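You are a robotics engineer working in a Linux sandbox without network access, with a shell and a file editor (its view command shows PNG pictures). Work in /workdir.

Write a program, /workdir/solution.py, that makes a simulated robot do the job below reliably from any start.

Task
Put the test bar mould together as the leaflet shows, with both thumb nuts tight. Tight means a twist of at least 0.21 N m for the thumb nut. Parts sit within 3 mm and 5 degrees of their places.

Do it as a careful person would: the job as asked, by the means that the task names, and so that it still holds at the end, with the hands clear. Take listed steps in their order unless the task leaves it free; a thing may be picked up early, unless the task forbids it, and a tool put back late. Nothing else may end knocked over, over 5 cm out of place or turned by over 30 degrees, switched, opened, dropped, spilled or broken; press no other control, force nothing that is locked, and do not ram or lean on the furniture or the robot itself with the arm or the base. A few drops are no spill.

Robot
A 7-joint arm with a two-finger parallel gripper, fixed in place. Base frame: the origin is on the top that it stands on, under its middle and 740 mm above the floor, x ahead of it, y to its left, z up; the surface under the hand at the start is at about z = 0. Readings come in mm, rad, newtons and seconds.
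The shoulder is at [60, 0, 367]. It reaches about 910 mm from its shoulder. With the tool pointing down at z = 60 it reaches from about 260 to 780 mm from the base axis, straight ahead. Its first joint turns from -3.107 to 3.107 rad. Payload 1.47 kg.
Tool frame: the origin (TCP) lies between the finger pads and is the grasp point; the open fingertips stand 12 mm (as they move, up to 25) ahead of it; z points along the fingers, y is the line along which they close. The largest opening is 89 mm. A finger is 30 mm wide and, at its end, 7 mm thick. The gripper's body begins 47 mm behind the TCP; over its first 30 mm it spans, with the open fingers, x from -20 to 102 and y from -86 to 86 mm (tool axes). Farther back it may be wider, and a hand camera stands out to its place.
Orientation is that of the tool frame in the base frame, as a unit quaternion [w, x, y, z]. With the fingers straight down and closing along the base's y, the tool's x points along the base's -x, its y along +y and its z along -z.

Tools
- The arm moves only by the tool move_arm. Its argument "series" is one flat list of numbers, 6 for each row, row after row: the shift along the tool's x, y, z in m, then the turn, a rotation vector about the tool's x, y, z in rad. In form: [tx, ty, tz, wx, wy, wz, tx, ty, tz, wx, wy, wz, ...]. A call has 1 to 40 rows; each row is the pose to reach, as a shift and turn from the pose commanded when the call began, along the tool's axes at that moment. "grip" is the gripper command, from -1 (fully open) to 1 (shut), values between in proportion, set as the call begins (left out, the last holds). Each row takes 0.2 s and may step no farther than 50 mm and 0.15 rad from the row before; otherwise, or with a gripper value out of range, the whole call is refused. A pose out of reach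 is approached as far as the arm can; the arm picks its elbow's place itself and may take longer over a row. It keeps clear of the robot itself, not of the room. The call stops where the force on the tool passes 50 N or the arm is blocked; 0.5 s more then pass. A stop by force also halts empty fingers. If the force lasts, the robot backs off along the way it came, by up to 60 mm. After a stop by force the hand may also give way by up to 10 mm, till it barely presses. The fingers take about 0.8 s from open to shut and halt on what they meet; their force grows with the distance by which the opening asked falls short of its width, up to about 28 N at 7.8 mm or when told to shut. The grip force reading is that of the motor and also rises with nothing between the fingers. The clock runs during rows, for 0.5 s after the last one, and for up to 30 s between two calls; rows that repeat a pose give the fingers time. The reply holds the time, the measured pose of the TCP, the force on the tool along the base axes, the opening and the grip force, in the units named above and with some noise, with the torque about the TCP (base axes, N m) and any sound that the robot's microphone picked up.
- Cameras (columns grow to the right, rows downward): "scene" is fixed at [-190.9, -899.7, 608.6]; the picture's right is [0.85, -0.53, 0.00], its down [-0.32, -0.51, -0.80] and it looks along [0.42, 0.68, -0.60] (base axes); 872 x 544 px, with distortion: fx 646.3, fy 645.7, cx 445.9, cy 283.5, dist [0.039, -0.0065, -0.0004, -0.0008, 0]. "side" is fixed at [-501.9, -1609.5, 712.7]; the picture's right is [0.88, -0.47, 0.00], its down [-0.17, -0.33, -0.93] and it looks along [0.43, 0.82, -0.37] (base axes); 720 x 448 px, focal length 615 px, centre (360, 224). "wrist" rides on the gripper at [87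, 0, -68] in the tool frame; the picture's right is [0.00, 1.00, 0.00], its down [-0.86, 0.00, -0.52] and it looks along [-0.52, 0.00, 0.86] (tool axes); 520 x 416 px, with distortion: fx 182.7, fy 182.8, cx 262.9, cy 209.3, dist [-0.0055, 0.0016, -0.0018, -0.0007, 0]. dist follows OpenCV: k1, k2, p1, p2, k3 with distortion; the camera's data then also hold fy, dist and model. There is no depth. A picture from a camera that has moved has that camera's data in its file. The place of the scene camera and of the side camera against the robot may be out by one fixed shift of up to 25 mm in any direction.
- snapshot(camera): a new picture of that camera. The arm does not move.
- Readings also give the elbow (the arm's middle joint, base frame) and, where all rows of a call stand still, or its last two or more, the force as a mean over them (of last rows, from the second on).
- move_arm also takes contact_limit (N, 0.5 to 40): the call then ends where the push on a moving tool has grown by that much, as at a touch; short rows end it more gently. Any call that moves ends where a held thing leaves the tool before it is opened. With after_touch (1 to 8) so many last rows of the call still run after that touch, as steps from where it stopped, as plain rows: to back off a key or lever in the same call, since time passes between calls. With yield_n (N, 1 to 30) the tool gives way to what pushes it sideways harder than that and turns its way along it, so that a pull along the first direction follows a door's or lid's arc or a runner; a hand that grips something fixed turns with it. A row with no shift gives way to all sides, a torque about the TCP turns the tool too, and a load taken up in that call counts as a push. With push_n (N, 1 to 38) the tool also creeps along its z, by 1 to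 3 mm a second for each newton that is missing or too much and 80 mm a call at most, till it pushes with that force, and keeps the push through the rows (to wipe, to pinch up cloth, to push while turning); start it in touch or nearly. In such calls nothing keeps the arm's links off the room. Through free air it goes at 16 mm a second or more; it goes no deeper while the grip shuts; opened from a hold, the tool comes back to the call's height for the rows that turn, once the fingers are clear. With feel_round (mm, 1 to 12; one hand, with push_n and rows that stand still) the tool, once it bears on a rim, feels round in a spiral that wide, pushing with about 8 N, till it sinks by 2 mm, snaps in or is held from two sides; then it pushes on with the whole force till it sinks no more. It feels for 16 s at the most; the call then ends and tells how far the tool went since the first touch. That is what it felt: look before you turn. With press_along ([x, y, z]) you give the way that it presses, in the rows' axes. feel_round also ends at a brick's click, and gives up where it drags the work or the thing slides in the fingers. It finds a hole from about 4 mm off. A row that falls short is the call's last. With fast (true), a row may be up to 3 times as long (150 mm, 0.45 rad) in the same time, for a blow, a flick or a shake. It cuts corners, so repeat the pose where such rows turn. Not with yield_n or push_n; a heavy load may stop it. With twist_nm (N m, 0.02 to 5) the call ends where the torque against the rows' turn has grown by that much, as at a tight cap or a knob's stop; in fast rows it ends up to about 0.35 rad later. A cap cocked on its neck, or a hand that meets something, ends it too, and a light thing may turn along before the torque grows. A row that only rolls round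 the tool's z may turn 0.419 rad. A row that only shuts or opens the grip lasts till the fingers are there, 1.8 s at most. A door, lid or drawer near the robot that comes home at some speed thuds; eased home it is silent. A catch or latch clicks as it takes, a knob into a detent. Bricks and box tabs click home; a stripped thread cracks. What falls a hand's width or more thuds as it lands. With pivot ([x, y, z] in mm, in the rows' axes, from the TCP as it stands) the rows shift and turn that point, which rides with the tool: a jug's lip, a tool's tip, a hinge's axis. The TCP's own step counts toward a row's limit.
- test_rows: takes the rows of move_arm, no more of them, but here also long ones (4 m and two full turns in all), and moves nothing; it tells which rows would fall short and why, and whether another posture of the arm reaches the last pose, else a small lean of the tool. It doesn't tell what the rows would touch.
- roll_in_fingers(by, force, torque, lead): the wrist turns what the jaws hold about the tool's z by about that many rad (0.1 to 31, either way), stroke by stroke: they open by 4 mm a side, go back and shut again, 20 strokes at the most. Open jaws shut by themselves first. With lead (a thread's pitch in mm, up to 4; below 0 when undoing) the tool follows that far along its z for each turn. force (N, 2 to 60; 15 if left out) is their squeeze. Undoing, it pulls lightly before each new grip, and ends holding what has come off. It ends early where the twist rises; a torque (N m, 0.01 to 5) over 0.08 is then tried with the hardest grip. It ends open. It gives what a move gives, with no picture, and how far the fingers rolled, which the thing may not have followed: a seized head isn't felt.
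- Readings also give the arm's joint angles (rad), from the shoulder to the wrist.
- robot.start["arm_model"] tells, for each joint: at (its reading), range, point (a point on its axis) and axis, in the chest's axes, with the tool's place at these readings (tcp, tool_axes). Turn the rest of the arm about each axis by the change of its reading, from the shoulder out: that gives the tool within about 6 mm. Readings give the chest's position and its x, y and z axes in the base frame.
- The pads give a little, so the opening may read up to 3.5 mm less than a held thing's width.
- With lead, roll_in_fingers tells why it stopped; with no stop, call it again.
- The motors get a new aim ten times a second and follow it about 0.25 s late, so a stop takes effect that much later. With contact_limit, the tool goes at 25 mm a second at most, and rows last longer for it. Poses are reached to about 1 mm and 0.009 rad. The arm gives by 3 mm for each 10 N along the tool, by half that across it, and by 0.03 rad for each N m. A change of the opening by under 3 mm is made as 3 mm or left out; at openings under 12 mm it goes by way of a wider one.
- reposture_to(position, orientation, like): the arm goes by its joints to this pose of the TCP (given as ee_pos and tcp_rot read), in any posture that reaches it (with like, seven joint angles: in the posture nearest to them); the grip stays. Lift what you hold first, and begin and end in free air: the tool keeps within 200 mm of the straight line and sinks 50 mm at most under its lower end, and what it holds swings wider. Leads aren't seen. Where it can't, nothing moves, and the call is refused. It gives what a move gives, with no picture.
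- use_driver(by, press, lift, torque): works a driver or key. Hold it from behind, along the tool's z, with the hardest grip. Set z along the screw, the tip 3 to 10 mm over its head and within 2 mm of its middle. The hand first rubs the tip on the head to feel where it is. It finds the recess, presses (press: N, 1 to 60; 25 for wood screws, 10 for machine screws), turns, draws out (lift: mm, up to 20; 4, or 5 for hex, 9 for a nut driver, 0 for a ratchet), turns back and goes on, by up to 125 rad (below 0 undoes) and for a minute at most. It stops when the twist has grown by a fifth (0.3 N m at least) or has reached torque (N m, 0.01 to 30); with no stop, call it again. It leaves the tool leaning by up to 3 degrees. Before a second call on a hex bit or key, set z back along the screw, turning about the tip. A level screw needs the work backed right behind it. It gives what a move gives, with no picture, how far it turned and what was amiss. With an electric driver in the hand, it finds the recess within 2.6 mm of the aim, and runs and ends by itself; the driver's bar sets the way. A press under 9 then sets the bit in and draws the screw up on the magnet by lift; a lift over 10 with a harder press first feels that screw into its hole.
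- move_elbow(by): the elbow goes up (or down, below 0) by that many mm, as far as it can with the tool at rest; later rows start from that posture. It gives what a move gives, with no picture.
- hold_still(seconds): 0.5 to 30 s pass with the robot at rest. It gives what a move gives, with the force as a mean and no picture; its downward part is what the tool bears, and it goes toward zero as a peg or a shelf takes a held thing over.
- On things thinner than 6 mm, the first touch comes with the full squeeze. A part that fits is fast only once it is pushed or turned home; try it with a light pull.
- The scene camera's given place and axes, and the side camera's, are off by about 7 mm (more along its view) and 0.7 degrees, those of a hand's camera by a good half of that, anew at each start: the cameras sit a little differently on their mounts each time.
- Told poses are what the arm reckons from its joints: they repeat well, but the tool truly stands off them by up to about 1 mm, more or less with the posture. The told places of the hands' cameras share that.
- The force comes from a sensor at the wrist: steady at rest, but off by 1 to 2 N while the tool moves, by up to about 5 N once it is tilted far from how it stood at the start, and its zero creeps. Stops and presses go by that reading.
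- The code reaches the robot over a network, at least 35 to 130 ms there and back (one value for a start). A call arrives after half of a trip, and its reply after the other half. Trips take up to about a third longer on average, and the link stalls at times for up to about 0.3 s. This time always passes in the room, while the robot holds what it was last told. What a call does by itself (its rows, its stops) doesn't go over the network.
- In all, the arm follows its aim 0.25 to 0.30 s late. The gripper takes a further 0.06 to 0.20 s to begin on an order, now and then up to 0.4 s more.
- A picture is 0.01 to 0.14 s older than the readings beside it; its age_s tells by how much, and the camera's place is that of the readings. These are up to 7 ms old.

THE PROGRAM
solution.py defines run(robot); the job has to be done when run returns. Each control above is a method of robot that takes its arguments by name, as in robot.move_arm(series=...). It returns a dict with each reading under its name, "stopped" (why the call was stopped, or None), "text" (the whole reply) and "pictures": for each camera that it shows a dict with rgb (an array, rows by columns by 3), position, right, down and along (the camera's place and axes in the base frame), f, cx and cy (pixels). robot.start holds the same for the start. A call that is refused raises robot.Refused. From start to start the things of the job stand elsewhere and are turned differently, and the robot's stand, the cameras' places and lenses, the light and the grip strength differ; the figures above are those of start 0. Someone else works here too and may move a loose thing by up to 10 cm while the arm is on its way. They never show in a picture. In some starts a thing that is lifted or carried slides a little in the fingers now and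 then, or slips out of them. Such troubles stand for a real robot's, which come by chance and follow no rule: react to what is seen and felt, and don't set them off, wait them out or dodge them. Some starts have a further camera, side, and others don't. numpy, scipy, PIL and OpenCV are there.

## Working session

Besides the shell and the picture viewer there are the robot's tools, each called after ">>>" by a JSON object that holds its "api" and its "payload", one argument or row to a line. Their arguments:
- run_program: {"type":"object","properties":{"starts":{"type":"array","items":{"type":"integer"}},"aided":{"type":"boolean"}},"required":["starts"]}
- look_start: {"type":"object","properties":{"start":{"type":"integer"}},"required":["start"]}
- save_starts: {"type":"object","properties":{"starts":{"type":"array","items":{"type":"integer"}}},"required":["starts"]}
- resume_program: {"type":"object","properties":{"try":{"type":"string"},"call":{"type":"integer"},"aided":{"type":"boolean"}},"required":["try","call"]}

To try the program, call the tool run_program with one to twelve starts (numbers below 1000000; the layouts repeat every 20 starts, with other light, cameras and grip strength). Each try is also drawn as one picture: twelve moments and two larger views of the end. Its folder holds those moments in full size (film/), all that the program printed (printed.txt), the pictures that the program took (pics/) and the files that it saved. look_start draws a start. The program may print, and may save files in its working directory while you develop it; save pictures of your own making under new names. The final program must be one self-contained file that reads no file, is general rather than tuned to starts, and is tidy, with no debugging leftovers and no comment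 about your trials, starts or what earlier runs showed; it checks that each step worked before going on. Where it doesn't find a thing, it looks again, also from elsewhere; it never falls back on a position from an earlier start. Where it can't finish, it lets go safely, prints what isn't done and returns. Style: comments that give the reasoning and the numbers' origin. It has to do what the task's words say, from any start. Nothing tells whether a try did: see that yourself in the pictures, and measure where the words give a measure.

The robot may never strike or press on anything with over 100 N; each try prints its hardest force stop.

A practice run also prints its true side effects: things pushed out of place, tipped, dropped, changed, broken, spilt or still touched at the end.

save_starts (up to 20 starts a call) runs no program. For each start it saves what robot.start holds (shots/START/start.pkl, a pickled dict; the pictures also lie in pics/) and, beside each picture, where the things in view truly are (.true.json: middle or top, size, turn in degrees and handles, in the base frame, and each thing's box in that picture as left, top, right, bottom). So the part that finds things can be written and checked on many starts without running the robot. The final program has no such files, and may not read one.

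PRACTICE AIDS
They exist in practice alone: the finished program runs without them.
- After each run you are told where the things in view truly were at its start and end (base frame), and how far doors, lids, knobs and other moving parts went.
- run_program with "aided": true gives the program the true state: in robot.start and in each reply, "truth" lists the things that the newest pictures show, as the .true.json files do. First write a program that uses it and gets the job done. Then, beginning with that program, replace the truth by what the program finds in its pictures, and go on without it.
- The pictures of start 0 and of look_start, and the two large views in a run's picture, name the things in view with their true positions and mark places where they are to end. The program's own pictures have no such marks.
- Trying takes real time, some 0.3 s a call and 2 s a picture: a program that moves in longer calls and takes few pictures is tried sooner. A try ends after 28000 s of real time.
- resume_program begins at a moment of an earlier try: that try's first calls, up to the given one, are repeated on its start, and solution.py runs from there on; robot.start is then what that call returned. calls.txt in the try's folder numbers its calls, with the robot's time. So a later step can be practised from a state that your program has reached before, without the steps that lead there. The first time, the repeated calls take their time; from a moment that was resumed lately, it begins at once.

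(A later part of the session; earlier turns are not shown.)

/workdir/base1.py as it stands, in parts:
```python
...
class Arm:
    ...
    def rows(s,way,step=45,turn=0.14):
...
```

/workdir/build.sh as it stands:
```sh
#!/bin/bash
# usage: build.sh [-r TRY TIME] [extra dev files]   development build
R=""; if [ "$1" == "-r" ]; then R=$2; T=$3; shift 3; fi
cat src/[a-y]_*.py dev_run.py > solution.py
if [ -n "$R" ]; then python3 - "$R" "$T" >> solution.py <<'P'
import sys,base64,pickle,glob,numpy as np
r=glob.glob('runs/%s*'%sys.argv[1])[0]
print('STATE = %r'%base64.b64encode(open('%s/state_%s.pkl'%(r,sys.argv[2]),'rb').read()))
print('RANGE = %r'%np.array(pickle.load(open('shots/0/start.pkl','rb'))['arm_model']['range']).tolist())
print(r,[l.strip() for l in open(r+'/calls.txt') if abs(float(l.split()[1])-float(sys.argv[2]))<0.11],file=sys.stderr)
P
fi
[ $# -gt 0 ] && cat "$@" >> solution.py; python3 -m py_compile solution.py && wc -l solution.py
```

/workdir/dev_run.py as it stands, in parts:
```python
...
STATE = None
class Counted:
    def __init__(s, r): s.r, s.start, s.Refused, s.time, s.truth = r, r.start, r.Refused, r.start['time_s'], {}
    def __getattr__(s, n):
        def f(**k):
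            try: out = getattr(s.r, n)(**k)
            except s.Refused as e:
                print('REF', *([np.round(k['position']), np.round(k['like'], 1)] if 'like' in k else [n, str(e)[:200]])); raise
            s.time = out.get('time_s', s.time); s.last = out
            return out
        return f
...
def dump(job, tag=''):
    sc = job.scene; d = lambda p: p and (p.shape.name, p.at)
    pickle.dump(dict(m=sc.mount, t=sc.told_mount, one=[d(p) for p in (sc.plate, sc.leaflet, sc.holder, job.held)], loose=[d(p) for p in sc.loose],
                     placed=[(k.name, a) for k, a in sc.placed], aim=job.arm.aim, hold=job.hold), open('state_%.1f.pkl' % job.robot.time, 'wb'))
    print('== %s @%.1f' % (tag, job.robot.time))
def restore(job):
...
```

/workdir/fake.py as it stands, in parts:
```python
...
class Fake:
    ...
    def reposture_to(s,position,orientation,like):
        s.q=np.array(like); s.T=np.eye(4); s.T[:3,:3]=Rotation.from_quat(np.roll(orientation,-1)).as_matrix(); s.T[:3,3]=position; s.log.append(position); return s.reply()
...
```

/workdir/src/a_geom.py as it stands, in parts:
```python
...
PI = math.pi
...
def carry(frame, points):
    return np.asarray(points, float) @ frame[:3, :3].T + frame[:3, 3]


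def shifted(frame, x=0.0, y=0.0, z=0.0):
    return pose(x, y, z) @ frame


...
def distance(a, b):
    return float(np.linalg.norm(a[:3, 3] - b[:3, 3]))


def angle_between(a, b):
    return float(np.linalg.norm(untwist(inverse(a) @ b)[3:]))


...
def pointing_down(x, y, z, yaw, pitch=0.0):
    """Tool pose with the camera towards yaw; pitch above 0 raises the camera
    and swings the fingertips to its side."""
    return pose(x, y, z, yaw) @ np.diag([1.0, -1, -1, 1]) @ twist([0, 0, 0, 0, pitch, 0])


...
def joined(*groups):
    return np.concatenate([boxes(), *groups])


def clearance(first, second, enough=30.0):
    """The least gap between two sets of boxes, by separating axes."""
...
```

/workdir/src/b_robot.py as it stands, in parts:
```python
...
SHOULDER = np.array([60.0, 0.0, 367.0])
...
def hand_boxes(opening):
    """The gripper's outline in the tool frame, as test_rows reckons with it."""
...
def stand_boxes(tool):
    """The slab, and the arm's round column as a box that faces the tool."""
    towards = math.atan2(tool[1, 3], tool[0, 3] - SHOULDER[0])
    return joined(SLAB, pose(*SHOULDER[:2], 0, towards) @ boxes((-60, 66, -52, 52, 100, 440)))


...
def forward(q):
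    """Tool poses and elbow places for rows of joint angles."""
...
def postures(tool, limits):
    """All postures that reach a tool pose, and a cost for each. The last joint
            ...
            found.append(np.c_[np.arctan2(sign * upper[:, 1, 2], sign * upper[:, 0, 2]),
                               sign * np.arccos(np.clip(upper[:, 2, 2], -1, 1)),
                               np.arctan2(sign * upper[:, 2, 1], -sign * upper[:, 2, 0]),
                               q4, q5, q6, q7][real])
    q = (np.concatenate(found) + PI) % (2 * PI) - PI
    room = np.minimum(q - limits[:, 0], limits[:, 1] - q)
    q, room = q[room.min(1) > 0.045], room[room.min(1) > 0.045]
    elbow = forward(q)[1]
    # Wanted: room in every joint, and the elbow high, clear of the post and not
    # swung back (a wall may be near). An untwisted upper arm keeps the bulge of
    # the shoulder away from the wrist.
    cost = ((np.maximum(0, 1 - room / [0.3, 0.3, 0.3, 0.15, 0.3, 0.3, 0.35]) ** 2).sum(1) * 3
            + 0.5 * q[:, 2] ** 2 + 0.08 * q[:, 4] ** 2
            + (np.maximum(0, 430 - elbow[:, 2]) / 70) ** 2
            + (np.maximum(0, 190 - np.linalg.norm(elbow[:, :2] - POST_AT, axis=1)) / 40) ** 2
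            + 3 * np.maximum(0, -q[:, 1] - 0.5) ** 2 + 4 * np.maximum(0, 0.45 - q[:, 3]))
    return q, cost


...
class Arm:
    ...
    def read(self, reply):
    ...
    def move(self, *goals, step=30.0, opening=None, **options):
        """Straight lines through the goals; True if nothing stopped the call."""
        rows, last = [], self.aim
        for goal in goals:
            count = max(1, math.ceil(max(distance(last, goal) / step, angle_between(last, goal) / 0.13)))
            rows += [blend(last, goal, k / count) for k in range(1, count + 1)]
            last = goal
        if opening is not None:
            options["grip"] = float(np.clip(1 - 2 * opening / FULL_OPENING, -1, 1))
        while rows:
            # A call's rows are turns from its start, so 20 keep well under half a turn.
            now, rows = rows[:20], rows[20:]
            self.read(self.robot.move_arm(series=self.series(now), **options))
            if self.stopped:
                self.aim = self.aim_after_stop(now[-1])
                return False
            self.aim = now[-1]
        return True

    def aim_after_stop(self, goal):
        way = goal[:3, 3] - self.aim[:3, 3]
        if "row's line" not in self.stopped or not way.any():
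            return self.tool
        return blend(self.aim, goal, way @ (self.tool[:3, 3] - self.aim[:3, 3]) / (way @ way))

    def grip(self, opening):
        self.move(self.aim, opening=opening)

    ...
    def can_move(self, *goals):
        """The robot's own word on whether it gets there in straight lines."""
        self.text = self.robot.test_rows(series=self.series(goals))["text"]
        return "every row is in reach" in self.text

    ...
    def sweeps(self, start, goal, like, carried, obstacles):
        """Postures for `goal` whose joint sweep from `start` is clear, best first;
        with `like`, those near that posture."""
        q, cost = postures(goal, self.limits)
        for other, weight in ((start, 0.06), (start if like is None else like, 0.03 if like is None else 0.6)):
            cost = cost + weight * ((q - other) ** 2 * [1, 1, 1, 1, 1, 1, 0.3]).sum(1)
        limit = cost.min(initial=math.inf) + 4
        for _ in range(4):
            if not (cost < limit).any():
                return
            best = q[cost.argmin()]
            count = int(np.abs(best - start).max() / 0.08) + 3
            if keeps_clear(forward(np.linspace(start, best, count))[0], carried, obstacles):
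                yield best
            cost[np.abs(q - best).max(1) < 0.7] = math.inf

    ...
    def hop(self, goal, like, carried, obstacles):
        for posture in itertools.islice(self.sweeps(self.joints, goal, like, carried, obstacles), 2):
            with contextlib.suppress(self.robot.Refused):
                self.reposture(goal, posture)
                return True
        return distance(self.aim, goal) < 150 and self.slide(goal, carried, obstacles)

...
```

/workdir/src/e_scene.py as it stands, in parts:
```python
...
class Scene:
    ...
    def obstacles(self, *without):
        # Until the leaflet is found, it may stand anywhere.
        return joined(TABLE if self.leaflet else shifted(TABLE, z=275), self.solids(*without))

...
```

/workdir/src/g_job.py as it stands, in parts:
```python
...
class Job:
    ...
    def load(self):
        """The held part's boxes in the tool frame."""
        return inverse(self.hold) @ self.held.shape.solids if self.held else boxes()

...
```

```bash
cd /workdir && grep -n "confirm\|lost\|search\|Trying\|hand \|down\|grip" runs/014_start0/printed.txt | head -24 | cut -c1-170; head -12 runs/014_start7/printed.txt | cut -c1-170; grep reposture -B1 runs/015_start7/calls.txt | tail -32 | awk '{printf "%s %s %s; ", $1,$2,$4}'; python3 - <<'E'
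s=open('/workdir/src/b_robot.py').read()
s=s.replace('''    # Wanted: room in every joint, and the elbow high, clear of the post and not
    # swung back (a wall may be near). An untwisted upper arm keeps the bulge of
    # the shoulder away from the wrist.
''','''    bulge = SHOULDER + 75 * np.c_[-np.sin(q[:, 0]), np.cos(q[:, 0]), np.zeros(len(q))]
    housing = carry(tool, [(0, 0, z) for z in (-130, -210, -290)])
    to_housing = np.linalg.norm(bulge[:, None] - housing, axis=2).min(1)
    # Wanted: room in every joint, little twist, the shoulder's bulge away from the
    # wrist, and the elbow high, clear of the post and not swung back (a wall may be near).
''')
s=s.replace("+ 0.5 * q[:, 2] ** 2 + 0.08 * q[:, 4] ** 2\n","+ 0.5 * q[:, 2] ** 2 + 0.08 * q[:, 4] ** 2 + (np.maximum(0, 180 - to_housing) / 22) ** 2\n")
s=s.replace('''            self.aim = now[-1]
        return True
''','''            self.aim = now[-1]
            # A row that falls short ends the call without a stop.
            if distance(self.aim, self.tool) > 6 or angle_between(self.aim, self.tool) > 0.05:
                print('SHORT', self.text[:300])  #dev
                self.aim = self.tool
                return False
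        return True
''')
s=s.replace("for posture in itertools.islice(self.sweeps(self.joints, goal, like, carried, obstacles), 2):","for posture in self.sweeps(self.joints, goal, like, carried, obstacles):")
s=s.replace("cost[np.abs(q - best).max(1) < 0.7] = math.inf","cost[np.abs(q - best).max(1) < 0.9] = math.inf")
open('/workdir/src/b_robot.py','w').write(s)
s=open('/workdir/dev_run.py').read()
s=s.replace("print('REF', *([np.round(k['position']), np.round(k['like'], 1)] if 'like' in k else [n, str(e)[:200]]))","s.refs += 1; s.refs < 8 and print('REF', *([np.round(k['position']), np.round(k['like'], 1), np.round(s.last['joint angles'], 1)] if 'like' in k else [n, str(e)[:200]]))")
s=s.replace("class Counted:\n","class Counted:\n    refs = 0\n").replace("r, r.start, r.Refused, r.start['time_s'], {}","r, r.start, r.Refused, r.start['time_s'], {}; s.last = r.start")
s=s.replace("    print('== %s @%.1f' % (tag, job.robot.time))","    print('== %s @%.1f' % (tag, job.robot.time), job.robot.refs or ''); job.robot.refs = 0")
open('/workdir/dev_run.py','w').write(s)
E
./build.sh
```

```text
6:confirm 1.00 151 [1.40 -1.11 0.00|-0.000 0.000 -0.004] 4
7:confirm 1.00 143 [-1.02 -0.77 0.00|-0.000 0.000 -0.001] 4
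8:grip 34.1 [-0.1 -0.1  0.1] [0.81 -0.57 -0.23|-0.000 -0.001 0.000]
30:hand [0.37 -0.17 0.34|-0.000 0.001 0.003] 0.94 104 plate [1.73 1.20 -1.18|-0.001 0.002 0.004] 0.99 143
32:hand [-0.07 -0.06 -0.14|-0.000 0.000 0.001] 0.95 103 plate [1.46 1.47 -0.97|0.003 -0.005 0.002] 0.97 106
33:down short 1.8 [ 0.2 -0.3 -2.7] [0.00 -0.27 1.78|-0.003 -0.002 -0.001] True
57:confirm 0.99 143 [1.15 -0.87 -0.00|0.000 -0.000 -0.005] 1
58:confirm 0.96 143 [-0.14 0.21 -0.00|0.000 -0.000 -0.000] 1
59:grip 0.0 [ 0.1  0.  -0.1] [-0.38 -0.54 -73.66|0.004 0.007 0.006]
60:Trying again: the fingers missed the end bar
62:confirm 0.97 143 [1.23 -0.04 -0.00|0.000 -0.000 0.002] 1
63:confirm 0.97 151 [-0.90 0.07 -0.00|0.000 -0.000 -0.001] 1
64:grip 0.0 [-0.1  0.3  0.1] [0.71 -0.12 -73.72|0.005 0.008 0.007]
65:Trying again: the fingers missed the end bar
67:confirm 0.99 143 [0.62 -0.25 -0.00|0.000 -0.000 0.001] 1
68:confirm 0.97 151 [-0.62 0.24 -0.00|-0.000 -0.000 -0.003] 1
69:grip 0.0 [-0.2  0.   0.3] [1.14 0.65 -74.15|0.005 0.009 0.006]
70:Trying again: the fingers missed the end bar
72:confirm 0.96 143 [0.79 -0.33 -0.00|0.000 -0.000 0.003] 1
73:Trying again: the fingers met something at the end bar
124:Trying again: no clear way to [192. -67. 108.]
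pins [-66.3 -44.2]
mount [-1.12 -0.91 -1.42|0.005 0.004 -0.000] plate (240.6,50.9,0.0|-90.1) [0, 0, 0, 0, 0]
== end bar @48.8
plan 1.2 (204.5,307.6,-0.0|4.3) [3.37 0.00 -31.76|0.000 -0.300 0.000] (77.0,0.0,18.0|90.0) 0
confirm 0.99 151 [0.13 -0.88 0.00|0.000 0.000 -0.001] 4
confirm 0.74 143 [-0.84 0.09 0.00|0.000 0.000 0.000] 4
grip 34.0 [-0.1 -0.6  0.4] [0.78 -0.22 -0.31|-0.003 -0.006 0.003]
hand [1.56 -0.33 1.07|-0.001 -0.005 -0.001] 0.98 120 plate [0.06 -1.62 -1.04|-0.000 0.001 0.001] 0.92 131
hand [0.10 0.00 0.05|-0.001 -0.001 0.000] 0.98 119 plate [-0.70 -1.09 -0.14|0.003 0.003 0.000] 0.96 106
down short 48.8 [-0.4 -0.8 -2.6] [-0.58 0.12 48.77|-0.004 0.002 -0.003] True
hand [-0.04 0.00 -0.01|-0.000 0.000 -0.000] 0.99 119 plate [-0.63 -1.18 -0.17|0.003 0.003 -0.000] 0.96 106
down short 49.1 [-0.4 -1.1 -3.1] [-0.64 0.11 49.09|-0.005 0.002 -0.002] True
83 151.2 move_arm; 84 153.9 reposture_to; 85 155.0 move_arm; 86 158.6 reposture_to; 87 161.4 move_arm; 88 165.0 reposture_to; --  ; 92 173.0 move_arm; 93 175.8 reposture_to; 94 176.6 move_arm; 95 180.6 reposture_to; 96 183.6 move_arm; 97 187.5 reposture_to; --  ; 101 195.1 move_arm; 102 197.9 reposture_to; 103 198.8 move_arm; 104 202.1 reposture_to; 105 204.7 move_arm; 106 208.3 reposture_to; --  ; 110 216.0 move_arm; 111 218.6 reposture_to; 112 219.5 move_arm; 113 223.5 reposture_to; 114 226.0 move_arm; 115 229.6 reposture_to; --  ; 119 236.5 move_arm; 120 239.1 reposture_to; 121 240.0 move_arm; 122 242.3 reposture_to; 1257 solution.py
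```

>>> {"api": "run_program", "payload": {
  "starts": [0,7],
  "aided": true
}}

```text
start 0: the program ran to its end; ended at 150 s after 88 calls; force stops 0; side effects: none; picture: runs/016_start0/film.png
truly, at the start (base frame, mm): slotted end bar middle [190.0, -66.0, 11.0], turned -88.0 degrees; clamp strap middle [366.0, 59.0, 5.0], turned -90.0 degrees; slotted end bar middle [243.0, -5.0, 11.0], turned -89.0 degrees; clamp strap middle [321.0, 147.0, 5.0], turned -98.0 degrees; divider strip middle [261.0, -468.0, 23.0], turned -82.0 degrees; divider strip middle [293.0, -463.0, 23.0], turned -82.0 degrees; divider strip middle [325.0, -459.0, 23.0], turned -82.0 degrees; divider strip middle [356.0, -454.0, 23.0], turned -82.0 degrees; divider strip middle [388.0, -450.0, 23.0], turned -82.0 degrees; stop block middle [199.0, -500.0, 19.0], turned -119.0 degrees; stop block middle [139.0, -530.0, 19.0], turned -117.0 degrees; stop block middle [241.0, -569.0, 19.0], turned -57.0 degrees; thumb nut middle [195.0, -652.0, 9.0], turned -110.0 degrees; thumb nut middle [356.0, -587.0, 9.0], turned -82.0 degrees; mould base plate middle [240.0, -250.0, 33.0], turned -90.0 degrees; divider holder middle [325.0, -459.0, 10.0], turned -82.0 degrees
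truly, at the end (base frame, mm): slotted end bar middle [190.0, -66.0, 11.0], turned -88.0 degrees; clamp strap middle [366.0, 59.0, 5.0], turned -90.0 degrees; slotted end bar middle [240.0, -174.0, 29.0], turned 90.0 degrees; clamp strap middle [321.0, 147.0, 5.0], turned -98.0 degrees; divider strip middle [261.0, -468.0, 23.0], turned -82.0 degrees; divider strip middle [293.0, -463.0, 23.0], turned -82.0 degrees; divider strip middle [325.0, -459.0, 23.0], turned -82.0 degrees; divider strip middle [356.0, -454.0, 23.0], turned -82.0 degrees; divider strip middle [388.0, -450.0, 23.0], turned -82.0 degrees; stop block middle [199.0, -500.0, 19.0], turned -119.0 degrees; stop block middle [139.0, -530.0, 19.0], turned -117.0 degrees; stop block middle [241.0, -569.0, 19.0], turned -57.0 degrees; thumb nut middle [195.0, -652.0, 9.0], turned -110.0 degrees; thumb nut middle [356.0, -587.0, 9.0], turned -82.0 degrees; mould base plate middle [240.0, -250.0, 33.0], turned -90.0 degrees; divider holder middle [325.0, -459.0, 10.0], turned -82.0 degrees
0) 0
confirm 0.95 151 [-0.41 0.82 0.00|0.000 -0.000 -0.005] 1
SHORT time_s: 115.0
ee_pos: [189.7, -65.6, 50.6]
tcp_rot: [-0.003, 1.0, 0.016, 0.0]
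force: [0.0, 0.3, 0.1]
torque: [-0.05, 0.0, -0.01]
finger_gap: 45.5
grasp_force: 0.1
joint angles: [2.787, -0.255, -3.065, 2.855, 2.738, -0.037, -3.053]
elbow: [178.1, -39.0, 637.0]
out of reach, approached as far as the a
Trying again: the fingers met something at the end bar
plan 1.6 (189.6,-65.8,0.0|1.9) [0.00 0.00 -34.42|0.000 0.000 0.000] (77.0,0.0,18.0|90.0) 0
confirm 0.97 151 [0.81 -0.59 0.00|0.000 0.000 0.000] 1
SHORT time_s: 123.2
ee_pos: [191.3, -66.1, 46.4]
tcp_rot: [-0.006, 1.0, 0.017, -0.003]
force: [0.1, -0.1, -0.1]
torque: [0.0, 0.03, -0.01]
finger_gap: 45.5
grasp_force: 0.1
joint angles: [2.775, -0.283, -3.06, 2.84, 2.731, -0.031, -3.056]
elbow: [184.9, -43.0, 634.1]
out of reach, approached as far as the
Trying again: the fingers met something at the end bar
plan 1.7 (190.5,-66.3,0.0|1.9) [0.00 0.00 -34.42|0.000 0.000 0.000] (77.0,0.0,18.0|90.0) 0
confirm 0.97 151 [0.06 0.03 0.00|0.000 -0.000 -0.001] 1
SHORT time_s: 131.3
ee_pos: [191.0, -66.0, 46.0]
tcp_rot: [-0.006, 1.0, 0.015, 0.0]
force: [0.2, 0.0, -0.1]
torque: [-0.01, 0.04, -0.02]
finger_gap: 45.5
grasp_force: 0.0
joint angles: [2.779, -0.281, -3.07, 2.843, 2.744, -0.024, -3.067]
elbow: [185.0, -43.0, 634.0]
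out of reach, approached as far as the 
Trying again: the fingers met something at the end bar
plan 1.7 (190.5,-66.3,0.0|1.8) [0.00 0.00 -34.42|0.000 0.000 0.000] (77.0,0.0,18.0|90.0) 0
confirm 0.97 151 [-0.11 0.02 0.00|0.000 -0.000 0.001] 1
SHORT time_s: 140.2
ee_pos: [191.1, -65.9, 45.8]
tcp_rot: [-0.005, 1.0, 0.018, -0.001]
force: [0.0, 0.2, 0.4]
torque: [-0.04, 0.02, -0.01]
finger_gap: 45.5
grasp_force: 0.1
joint angles: [2.791, -0.283, -3.074, 2.841, 2.731, -0.024, -3.053]
elbow: [185.0, -41.9, 633.8]
out of reach, approached as far as t
Trying again: the fingers met something at the end bar
plan 1.7 (190.4,-66.3,0.0|1.9) [0.00 0.00 -34.42|0.000 0.000 0.000] (77.0,0.0,18.0|90.0) 0
confirm 0.97 151 [0.02 0.16 -0.00|0.000 -0.000 -0.001] 1
SHORT time_s: 148.5
ee_pos: [191.6, -65.9, 47.0]
tcp_rot: [-0.004, 1.0, 0.014, 0.001]
force: [-0.1, 0.4, -0.1]
torque: [-0.07, 0.0, 0.0]
finger_gap: 45.5
grasp_force: 0.1
joint angles: [2.787, -0.278, -3.077, 2.841, 2.752, -0.024, -3.072]
elbow: [184.1, -42.1, 633.9]
out of reach, approached as far as the
Trying again: the fingers met something at the end bar
Not done: a end bar could not be put in

start 7: the program ran to its end; ended at 152 s after 96 calls; force stops 0; side effects: mould divider1 is still touched; picture: runs/016_start7/film.png
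truly, at the start (base frame, mm): slotted end bar middle [201.0, 229.0, 11.0], turned -85.0 degrees; clamp strap middle [236.0, 371.0, 5.0], turned -82.0 degrees; slotted end bar middle [204.0, 306.0, 11.0], turned -86.0 degrees; clamp strap middle [165.0, 439.0, 5.0], turned -96.0 degrees; divider strip middle [247.0, -137.0, 23.0], turned -130.0 degrees; divider strip middle [272.0, -157.0, 23.0], turned -130.0 degrees; divider strip middle [296.0, -178.0, 23.0], turned -130.0 degrees; divider strip middle [321.0, -198.0, 23.0], turned -130.0 degrees; divider strip middle [345.0, -219.0, 23.0], turned -130.0 degrees; stop block middle [134.0, -262.0, 19.0], turned -124.0 degrees; stop block middle [121.0, -318.0, 19.0], turned -93.0 degrees; stop block middle [187.0, -319.0, 19.0], turned -94.0 degrees; thumb nut middle [107.0, -372.0, 9.0], turned -114.0 degrees; thumb nut middle [224.0, -405.0, 9.0], turned -64.0 degrees; leaflet middle [514.0, -75.0, 133.0], turned -91.0 degrees; divider holder middle [296.0, -178.0, 10.0], turned -130.0 degrees
truly, at the end (base frame, mm): slotted end bar middle [239.0, 127.0, 29.0], turned 90.0 degrees; clamp strap middle [236.0, 371.0, 5.0], turned -82.0 degrees; slotted end bar middle [239.0, -27.0, 29.0], turned -90.0 degrees; clamp strap middle [165.0, 439.0, 5.0], turned -96.0 degrees; divider strip middle [247.0, -137.0, 23.0], turned -130.0 degrees; divider strip middle [291.0, -174.0, 227.0], turned -130.0 degrees; divider strip middle [296.0, -178.0, 23.0], turned -130.0 degrees; divider strip middle [321.0, -198.0, 23.0], turned -130.0 degrees; divider strip middle [345.0, -219.0, 23.0], turned -130.0 degrees; stop block middle [134.0, -262.0, 19.0], turned -124.0 degrees; stop block middle [121.0, -318.0, 19.0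], turned -93.0 degrees; stop block middle [187.0, -319.0, 19.0], turned -94.0 degrees; thumb nut middle [107.0, -372.0, 9.0], turned -114.0 degrees; thumb nut middle [224.0, -405.0, 9.0], turned -64.0 degrees; divider holder middle [296.0, -178.0, 10.0], turned -130.0 degrees; leaflet middle [514.0, -75.0, 133.0], turned -91.0 degrees
pins [-65.1 -43.8]
mount [-0.92 -1.02 -1.49|0.004 0.003 -0.000] plate (240.6,51.1,0.0|-90.1) [0, 0, 0, 0, 0]
== end bar @44.9 
plan 1.2 (204.6,307.7,-0.0|4.3) [3.37 0.00 -31.76|0.000 -0.300 0.000] (77.0,0.0,18.0|90.0) 0
confirm 0.99 151 [0.13 -1.33 0.00|0.000 0.000 -0.002] 4
confirm 0.69 145 [-0.91 0.07 0.00|0.000 0.000 0.000] 4
grip 34.0 [-1.1 -1.4  0.5] [0.98 0.10 -0.45|-0.002 0.001 -0.001]
hand [1.63 -0.46 1.28|-0.000 0.002 -0.004] 0.98 120 plate [0.58 -1.85 -1.05|0.000 0.004 -0.000] 0.92 132
hand [0.05 0.02 0.04|-0.000 -0.001 -0.000] 0.99 120 plate [-0.05 -0.51 0.09|0.003 0.004 0.008] 0.82 107
down short 1.8 [ 0.4 -0.9 -2.8] [0.05 -0.40 1.77|-0.003 0.002 -0.001] True
== end bar @94.2 
plan 1.1 (200.9,230.6,-0.0|4.8) [14.32 0.00 -30.38|0.000 0.150 0.000] (-77.0,0.0,18.0|-90.0) 0
confirm 1.00 143 [-0.71 -0.77 0.00|0.000 0.000 -0.001] 2
confirm 0.79 151 [-0.81 -0.24 0.00|0.000 0.000 0.000] 2
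grip 34.0 [-0.8 -0.1  2.8] [1.18 -0.33 -0.07|-0.001 0.001 -0.001]
hand [1.27 -0.43 1.38|-0.000 0.005 -0.002] 0.92 109 plate [0.05 -0.96 0.90|-0.002 -0.001 0.003] 0.82 219
hand [0.05 0.01 0.08|-0.000 -0.001 -0.000] 0.92 109 plate [-0.01 -0.99 0.80|-0.001 -0.002 0.003] 0.92 130
down short 1.4 [-0.3 -0.5 -2.8] [-0.15 0.30 1.38|0.003 -0.001 -0.001] True
== divider @125.6 
plan 8.1 (271.7,-156.9,11.5|50.1) [0.00 0.00 -39.67|0.000 0.000 0.000] (0.0,-52.0,33.0|180.0) 0
confirm 1.00 76 [0.40 -0.45 0.00|-0.000 0.000 -0.001] 7
confirm 0.97 76 [-0.30 -0.19 -0.00|0.000 0.000 -0.001] 7
grip 6.0 [-0.2  0.   0.1] [0.24 0.26 0.12|0.001 0.002 -0.004]
REF [212.  61. 125.] [ 1.8 -0.2 -1.2  2.9  2.6 -0.4  2.7] [-0.4 -0.2 -0.2  3.  -0.1  0.4 -1.4]
REF [212.  61. 125.] [ 2.1 -0.8 -1.4  3.   1.9 -0.9 -2.8] [-0.4 -0.2 -0.2  3.  -0.1  0.4 -1.4]
REF [212.  61. 125.] [ 1.8 -0.2 -1.2  2.9  2.6 -0.4  2.7] [-0.5 -0.3 -0.2  3.  -0.1  0.5 -1.4]
REF [212.  61. 125.] [ 2.1 -0.8 -1.4  3.   1.9 -0.9 -2.8] [-0.5 -0.3 -0.2  3.  -0.1  0.5 -1.4]
REF [301.  97. 150.] [ 2.4 -0.4 -1.8  2.5  2.4 -0.7  2.7] [-0.1 -0.3 -0.   3.  -0.   0.5 -1.3]
REF [212.  61. 125.] [ 1.8 -0.2 -1.2  2.9  2.6 -0.4  2.7] [ 0.2 -0.3  0.2  3.   0.1  0.5 -1.3]
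REF [212.  61. 125.] [ 1.8 -0.2 -1.2  2.9  2.6 -0.4  2.7] [-0.5 -0.3 -0.2  2.7 -0.1  0.7 -1.4]
joints [-0.24 -0.59 -0.41  2.75 -0.27  0.96 -1.29]
Trying again: no clear way to [212.  61. 125.]
Not done: no clear way to [212.  61. 125.]
```

```bash
cd /workdir && cat > dev_x.py <<'E'

def run(robot):
    job=Job(robot); arm=job.arm; sc=job.scene; rng=np.random.default_rng(1); log=[]; desc=[]
    arm.grip(15); arm.move(shifted(arm.aim,z=50)); hand=hand_boxes(15); t=robot.start['time_s']
    while len(log)<230:
        r,b=rng.choice([rng.uniform(128,200),rng.uniform(128,340)]),rng.uniform(-.7,.7)
        g=pointing_down(60+r*math.cos(b),r*math.sin(b),rng.choice([110,125,125,180,250]),rng.uniform(-PI,PI))
        if clearance(g@hand,joined(stand_boxes(g),sc.obstacles()))<6: continue
        q,c=postures(g,arm.limits); q=q[c<c.min(initial=1e9)+5]
        if not len(q): continue
        like=q[rng.integers(len(q))]; q0=arm.joints
        if min(clearance(T@hand,sc.obstacles()) for T in forward(np.linspace(q0,like,30))[0])<5: continue
        try:
            turn=np.roll(Rotation.from_matrix(g[:3,:3]).as_quat(),1)
            rep=robot.reposture_to(position=g[:3,3].tolist(),orientation=turn.tolist(),like=like.tolist()); arm.read(rep); arm.aim=g
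            log.append((q0,like,1,arm.joints,rep['time_s']-t,g,arm.stopped)); t=rep['time_s']
            if g[2,3]<130 and r<230:
                ok=arm.can_move(shifted(g,z=72-g[2,3])); desc.append((arm.joints,g,ok,arm.text))
        except robot.Refused as e: log.append((q0,like,0,str(e),0,g,None))
    pickle.dump((log,desc),open('log.pkl','wb')); print(sum(l[2] for l in log),set(l[3] for l in log if not l[2]))
E
./build.sh -r 014_start7 138.6 dev_x.py
```

```text
1279 solution.pyruns/014_start7 ['76 138.6 s move_arm']
```

>>> {"api": "resume_program", "payload": {
  "try": "014_start7",
  "call": 76
}}

```text
start 7: the program ran to its end; ended at 1194 s after 323 calls; force stops 0; side effects: none; picture: runs/017_start7/film.png
truly, at the start (base frame, mm): slotted end bar middle [201.0, 229.0, 11.0], turned -85.0 degrees; clamp strap middle [236.0, 371.0, 5.0], turned -82.0 degrees; slotted end bar middle [204.0, 306.0, 11.0], turned -86.0 degrees; clamp strap middle [165.0, 439.0, 5.0], turned -96.0 degrees; divider strip middle [247.0, -137.0, 23.0], turned -130.0 degrees; divider strip middle [272.0, -157.0, 23.0], turned -130.0 degrees; divider strip middle [296.0, -178.0, 23.0], turned -130.0 degrees; divider strip middle [321.0, -198.0, 23.0], turned -130.0 degrees; divider strip middle [345.0, -219.0, 23.0], turned -130.0 degrees; stop block middle [134.0, -262.0, 19.0], turned -124.0 degrees; stop block middle [121.0, -318.0, 19.0], turned -93.0 degrees; stop block middle [187.0, -319.0, 19.0], turned -94.0 degrees; thumb nut middle [107.0, -372.0, 9.0], turned -114.0 degrees; thumb nut middle [224.0, -405.0, 9.0], turned -64.0 degrees; leaflet middle [514.0, -75.0, 133.0], turned -91.0 degrees; divider holder middle [296.0, -178.0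, 10.0], turned -130.0 degrees
truly, at the end (base frame, mm): slotted end bar middle [241.0, 125.0, 29.0], turned 89.0 degrees; clamp strap middle [236.0, 371.0, 5.0], turned -82.0 degrees; slotted end bar middle [238.0, -30.0, 29.0], turned -91.0 degrees; clamp strap middle [165.0, 439.0, 5.0], turned -96.0 degrees; divider strip middle [247.0, -137.0, 23.0], turned -130.0 degrees; divider strip middle [272.0, -157.0, 23.0], turned -130.0 degrees; divider strip middle [296.0, -178.0, 23.0], turned -130.0 degrees; divider strip middle [321.0, -198.0, 23.0], turned -130.0 degrees; divider strip middle [345.0, -219.0, 23.0], turned -130.0 degrees; stop block middle [134.0, -262.0, 19.0], turned -124.0 degrees; stop block middle [121.0, -318.0, 19.0], turned -93.0 degrees; stop block middle [187.0, -319.0, 19.0], turned -94.0 degrees; thumb nut middle [107.0, -372.0, 9.0], turned -114.0 degrees; thumb nut middle [224.0, -405.0, 9.0], turned -64.0 degrees; mould base plate middle [240.0, 48.0, 33.0], turned -91.0 degrees; divider holder middle [296.0, -178.0, 10.0], turned -130.0 degrees
206 {'it found no way there; nothing moved'}
```

```bash
cd /workdir && cat > t14.py <<'E'
from core import *
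np.set_printoptions(precision=1)
log,desc=pickle.load(open('runs/017_start7/log.pkl','rb')); hand=hand_boxes(15); rows=[]
for q0,like,ok,q1,dt,g,st in log:
    Q=np.linspace(q0,like,40); T=forward(Q)[0]; a,b=T[0,:3,3],T[-1,:3,3]
    gap=min(clearance(t@hand,stand_boxes(t),60) for t in T); sink=min(a[2],b[2])-T[:,2,3].min()
    u=(b-a)/np.linalg.norm(b-a); d=T[:,:3,3]-a; off=np.linalg.norm(d-np.outer(np.clip(d@u,0,np.linalg.norm(b-a)),u),axis=1).max()
    bul=SHOULDER+75*np.c_[-np.sin(Q[:,0]),np.cos(Q[:,0]),np.zeros(40)]
    hb=min(np.linalg.norm(carry(t,[(0,0,z) for z in (-130,-210,-290)])-x,axis=1).min() for t,x in zip(T,bul))
    lean=np.arccos(-T[:,2,2].clip(-1,1)).max()
    rows.append((ok,gap,sink,off,hb,lean,np.abs(like-q0).max(),dt,np.abs(q1-like).max() if ok else 0))
    if not ok or st: print(ok,'gap %.0f sink %.0f off %.0f bulge %.0f lean %.2f dq %.1f'%rows[-1][1:7],q0,like,st or '')
R=np.array(rows); A=R[R[:,0]==1]
np.set_printoptions(precision=2)
for k,n in enumerate('gap sink off bulge lean dq dt dev'.split()): print(n,np.percentile(A[:,k+1],[0,2,10,50,90,98,100]))
print('dt/dq',np.percentile((A[:,7]-.5)/A[:,6],[0,10,50,90,95,100]))
print(np.array([r for r in A if r[1]<3 or r[2]>45 or r[4]<110])[:25,1:])
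E
python3 t14.py
```

```text
0 gap 38 sink 0 off 341 bulge 237 lean 1.38 dq 3.9 [ 1.9  1.3 -1.6  3.  -1.7 -1.3  1.9] [ 2.1 -0.9 -1.1  2.9  2.2 -1.  -1.9] 
0 gap 55 sink 38 off 86 bulge 116 lean 0.31 dq 2.3 [-1.3 -0.5  0.7  2.6 -2.7 -0.9  2. ] [-2.6  1.3  1.7  3.1 -1.4  1.3  2. ] 
0 gap 21 sink 9 off 362 bulge 203 lean 1.51 dq 5.2 [ 1.3 -0.5 -0.4  2.7  2.9 -0.9  2.4] [ 1.8  1.1 -2.2  2.8 -2.3 -1.3  2.1] 
0 gap 21 sink 7 off 414 bulge 203 lean 1.35 dq 5.7 [ 1.3 -0.5 -0.4  2.7  2.9 -0.9  2.4] [ 1.8  0.5 -2.6  2.7 -2.8 -0.9  0.3] 
0 gap 32 sink 2 off 346 bulge 244 lean 1.10 dq 4.9 [ 1.6  0.5 -2.2  2.8 -2.5 -0.7 -1.8] [ 0.8 -0.6 -1.1  2.8  2.4 -0.8 -2.3] 
0 gap 20 sink 3 off 355 bulge 224 lean 1.12 dq 4.8 [ 1.6  0.5 -2.2  2.8 -2.5 -0.7 -1.8] [ 2.1 -0.8 -1.   3.   2.3 -1.  -0.2] 
0 gap 23 sink 2 off 380 bulge 234 lean 1.21 dq 5.5 [ 1.6  0.5 -2.2  2.8 -2.5 -0.7 -1.8] [ 0.8 -0.4 -0.4  2.6  2.9 -0.9  2.4] 
0 gap 8 sink 2 off 334 bulge 184 lean 1.20 dq 5.4 [ 1.6  0.8 -2.3  2.7 -2.5 -1.1  2.4] [ 0.9 -0.4 -0.3  2.9  2.9 -0.6 -1.5] 
0 gap 34 sink 23 off 193 bulge 192 lean 0.61 dq 3.5 [ 1.6 -0.5 -1.3  2.9  2.1 -0.6 -1.3] [-1.8  0.3  1.9  3.  -0.7  0.4  1.9] 
0 gap 33 sink 0 off 37 bulge 159 lean 0.04 dq 2.5 [ 0.6 -1.4 -0.6  3.  -0.6  1.5  1.8] [-1.2 -0.7  1.3  3.1  1.2  0.7 -0.7] 
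0 gap 36 sink 5 off 282 bulge 218 lean 1.28 dq 3.2 [ 0.6 -1.4 -0.6  3.  -0.6  1.5  1.8] [ 1.4 -0.6 -0.8  2.7  2.6 -1.  -0.2] 
0 gap 30 sink 5 off 314 bulge 234 lean 1.36 dq 3.0 [ 1.5 -1.1 -0.9  2.8  2.3 -1.4 -0.5] [ 0.1 -1.2 -0.7  3.  -0.6  1.4 -1.4] 
0 gap 10 sink 0 off 414 bulge 135 lean 1.42 dq 5.4 [ 1.5 -0.3 -1.1  2.9  2.5 -0.4 -2.6] [-1.2 -0.5  0.5  2.7 -2.8 -0.9  0.2] 
1 gap 9 sink 0 off 263 bulge 220 lean 0.65 dq 4.9 [ 1.8  0.3 -1.9  3.  -2.3 -0.4  1.3] [ 1.8 -0.2 -1.2  2.9  2.6 -0.4  1.9] the arm was blocked (arm near the robot's body); the commanded pose is now the measured one
0 gap 60 sink 3 off 364 bulge 247 lean 1.37 dq 5.0 [ 2.   0.9 -1.9  2.8 -2.1 -1.  -2.3] [ 0.4 -0.4 -0.5  2.6  2.9 -0.9 -1.2] 
0 gap 22 sink 0 off 345 bulge 146 lean 1.56 dq 3.0 [-0.1 -1.4  0.5  3.1  0.5  1.4  0.7] [ 2.  -1.4 -0.9  2.8  2.2 -1.6 -1.3] 
0 gap 7 sink 1 off 222 bulge 146 lean 1.10 dq 2.1 [-0.1 -1.4  0.5  3.1  0.5  1.4  0.7] [ 1.8 -0.4 -1.2  3.   2.2 -0.4  2.8] 
0 gap -5 sink 0 off 301 bulge 176 lean 1.15 dq 5.1 [ 1.8 -1.4 -1.1  3.   2.  -1.4 -2.9] [-0.6 -0.5  1.3  3.   1.1  0.6  2.2] 
0 gap 43 sink 3 off 427 bulge 251 lean 1.68 dq 4.8 [ 1.2  0.9 -2.2  2.8 -2.4 -1.2  2.5] [ 2.2 -0.7 -1.2  2.5  2.4 -1.1  2.1] 
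0 gap 49 sink 9 off 190 bulge 146 lean 1.17 dq 3.3 [-0.6  0.9  1.5  2.6  1.9 -1.  -2.5] [-2.9  1.3  1.7  3.1 -1.5  1.4 -0.1] 
0 gap 6 sink 2 off 332 bulge 209 lean 1.41 dq 4.7 [ 1.7 -0.8 -0.9  3.   2.4 -0.9 -0.3] [ 1.1  1.3 -2.2  2.8 -2.3 -1.5 -0.4] 
0 gap 6 sink 3 off 331 bulge 209 lean 1.15 dq 4.7 [ 1.7 -0.8 -0.9  3.   2.4 -0.9 -0.3] [ 1.4  0.6 -2.   2.8 -2.3 -0.9  2. ] 
0 gap 48 sink 12 off 57 bulge 152 lean 0.38 dq 1.8 [-1.3 -0.1  1.7  2.8  0.5  0.3  2.8] [-2.1  1.   1.8  3.1 -1.3  1.   2. ] 
0 gap 58 sink 5 off 421 bulge 155 lean 1.44 dq 5.8 [-2.6  0.4  2.3  2.6  2.8 -0.9  1.7] [-0.2 -0.4  0.3  2.6 -3.  -0.9 -2.2] 
0 gap 8 sink 0 off 271 bulge 219 lean 0.86 dq 4.1 [ 2.   0.6 -1.8  3.  -2.1 -0.7  0.3] [ 1.7 -0.7 -1.2  3.   2.  -0.7 -2.4] 
gap [-44.52 -25.69   0.78  30.66  59.31  60.    60.  ]
sink [  0.     0.     0.     0.    28.67  80.89 124.56]
off [  1.51   3.68  11.52 140.22 391.39 544.71 665.68]
bulge [118.79 133.39 148.09 228.58 256.46 273.64 304.26]
lean [0.   0.   0.02 0.56 1.39 2.05 2.59]
dq [0.53 0.81 1.81 3.59 5.17 5.6  5.81]
dt [1.5  1.9  3.   5.1  7.3  8.29 9.9 ]
dev [0.   0.01 0.01 0.05 0.12 0.24 5.77]
dt/dq [0.96 1.2  1.27 1.56 1.71 2.27]
[[-16.25  15.4  147.32 147.68   0.68   2.87   4.     0.41]
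 [-25.95  27.11 185.74 236.59   1.15   3.56   4.9    0.06]
 [-27.69   0.    24.5  203.4    0.     3.32   4.8    0.01]
 [ 31.69  61.33  63.65 235.97   0.3    1.72   3.7    0.02]
 [ 31.91  86.4   92.44 235.81   0.16   1.82   3.8    0.01]
 [ 13.07  75.9  107.53 246.1    0.22   1.8    3.7    0.01]
 [ -8.54   0.21 355.57 188.36   1.07   5.17   6.9    0.01]
 [  0.45   0.    56.   187.32   0.15   2.25   3.4    0.03]
 [ -6.57  53.63  67.21 134.21   0.64   2.58   3.8    0.09]
 [-19.62   0.    20.46 193.27   0.09   4.18   5.5    0.19]
 [-28.01   0.     8.91 202.96   0.02   4.99   6.5    0.03]
 [-44.52   0.    15.77 219.43   0.09   5.21   6.8    0.03]
 [  1.12   0.09 337.81 243.27   1.14   4.82   6.4    0.08]
 [-16.91   0.    20.14 233.07   0.01   2.33   3.5    0.06]
 [-10.72   0.     2.64 236.49   0.02   3.91   5.4    0.03]
 [-17.47   0.    23.59 229.75   0.     5.51   7.1    0.04]
 [ -6.68  13.16 120.6  170.15   0.61   3.55   4.8    0.15]
 [-13.13 124.56 184.72 239.43   0.91   2.22   3.5    0.05]
 [  7.76  53.3   84.43 218.9    0.91   5.46   7.     0.09]
 [-22.35   0.    20.57 234.65   0.11   4.78   6.     0.29]
 [ -4.46  81.29 187.15 221.85   0.85   2.28   3.4    0.15]
 [ 17.11  89.46 135.28 221.05   0.35   5.51   7.1    0.07]
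 [ -5.89   0.     1.51 229.69   0.01   4.22   5.5    0.16]
 [-21.     9.82  70.56 255.68   0.32   4.07   5.3    0.24]
 [ 29.47  58.81  85.45 237.27   0.33   4.17   5.7    0.02]]
```

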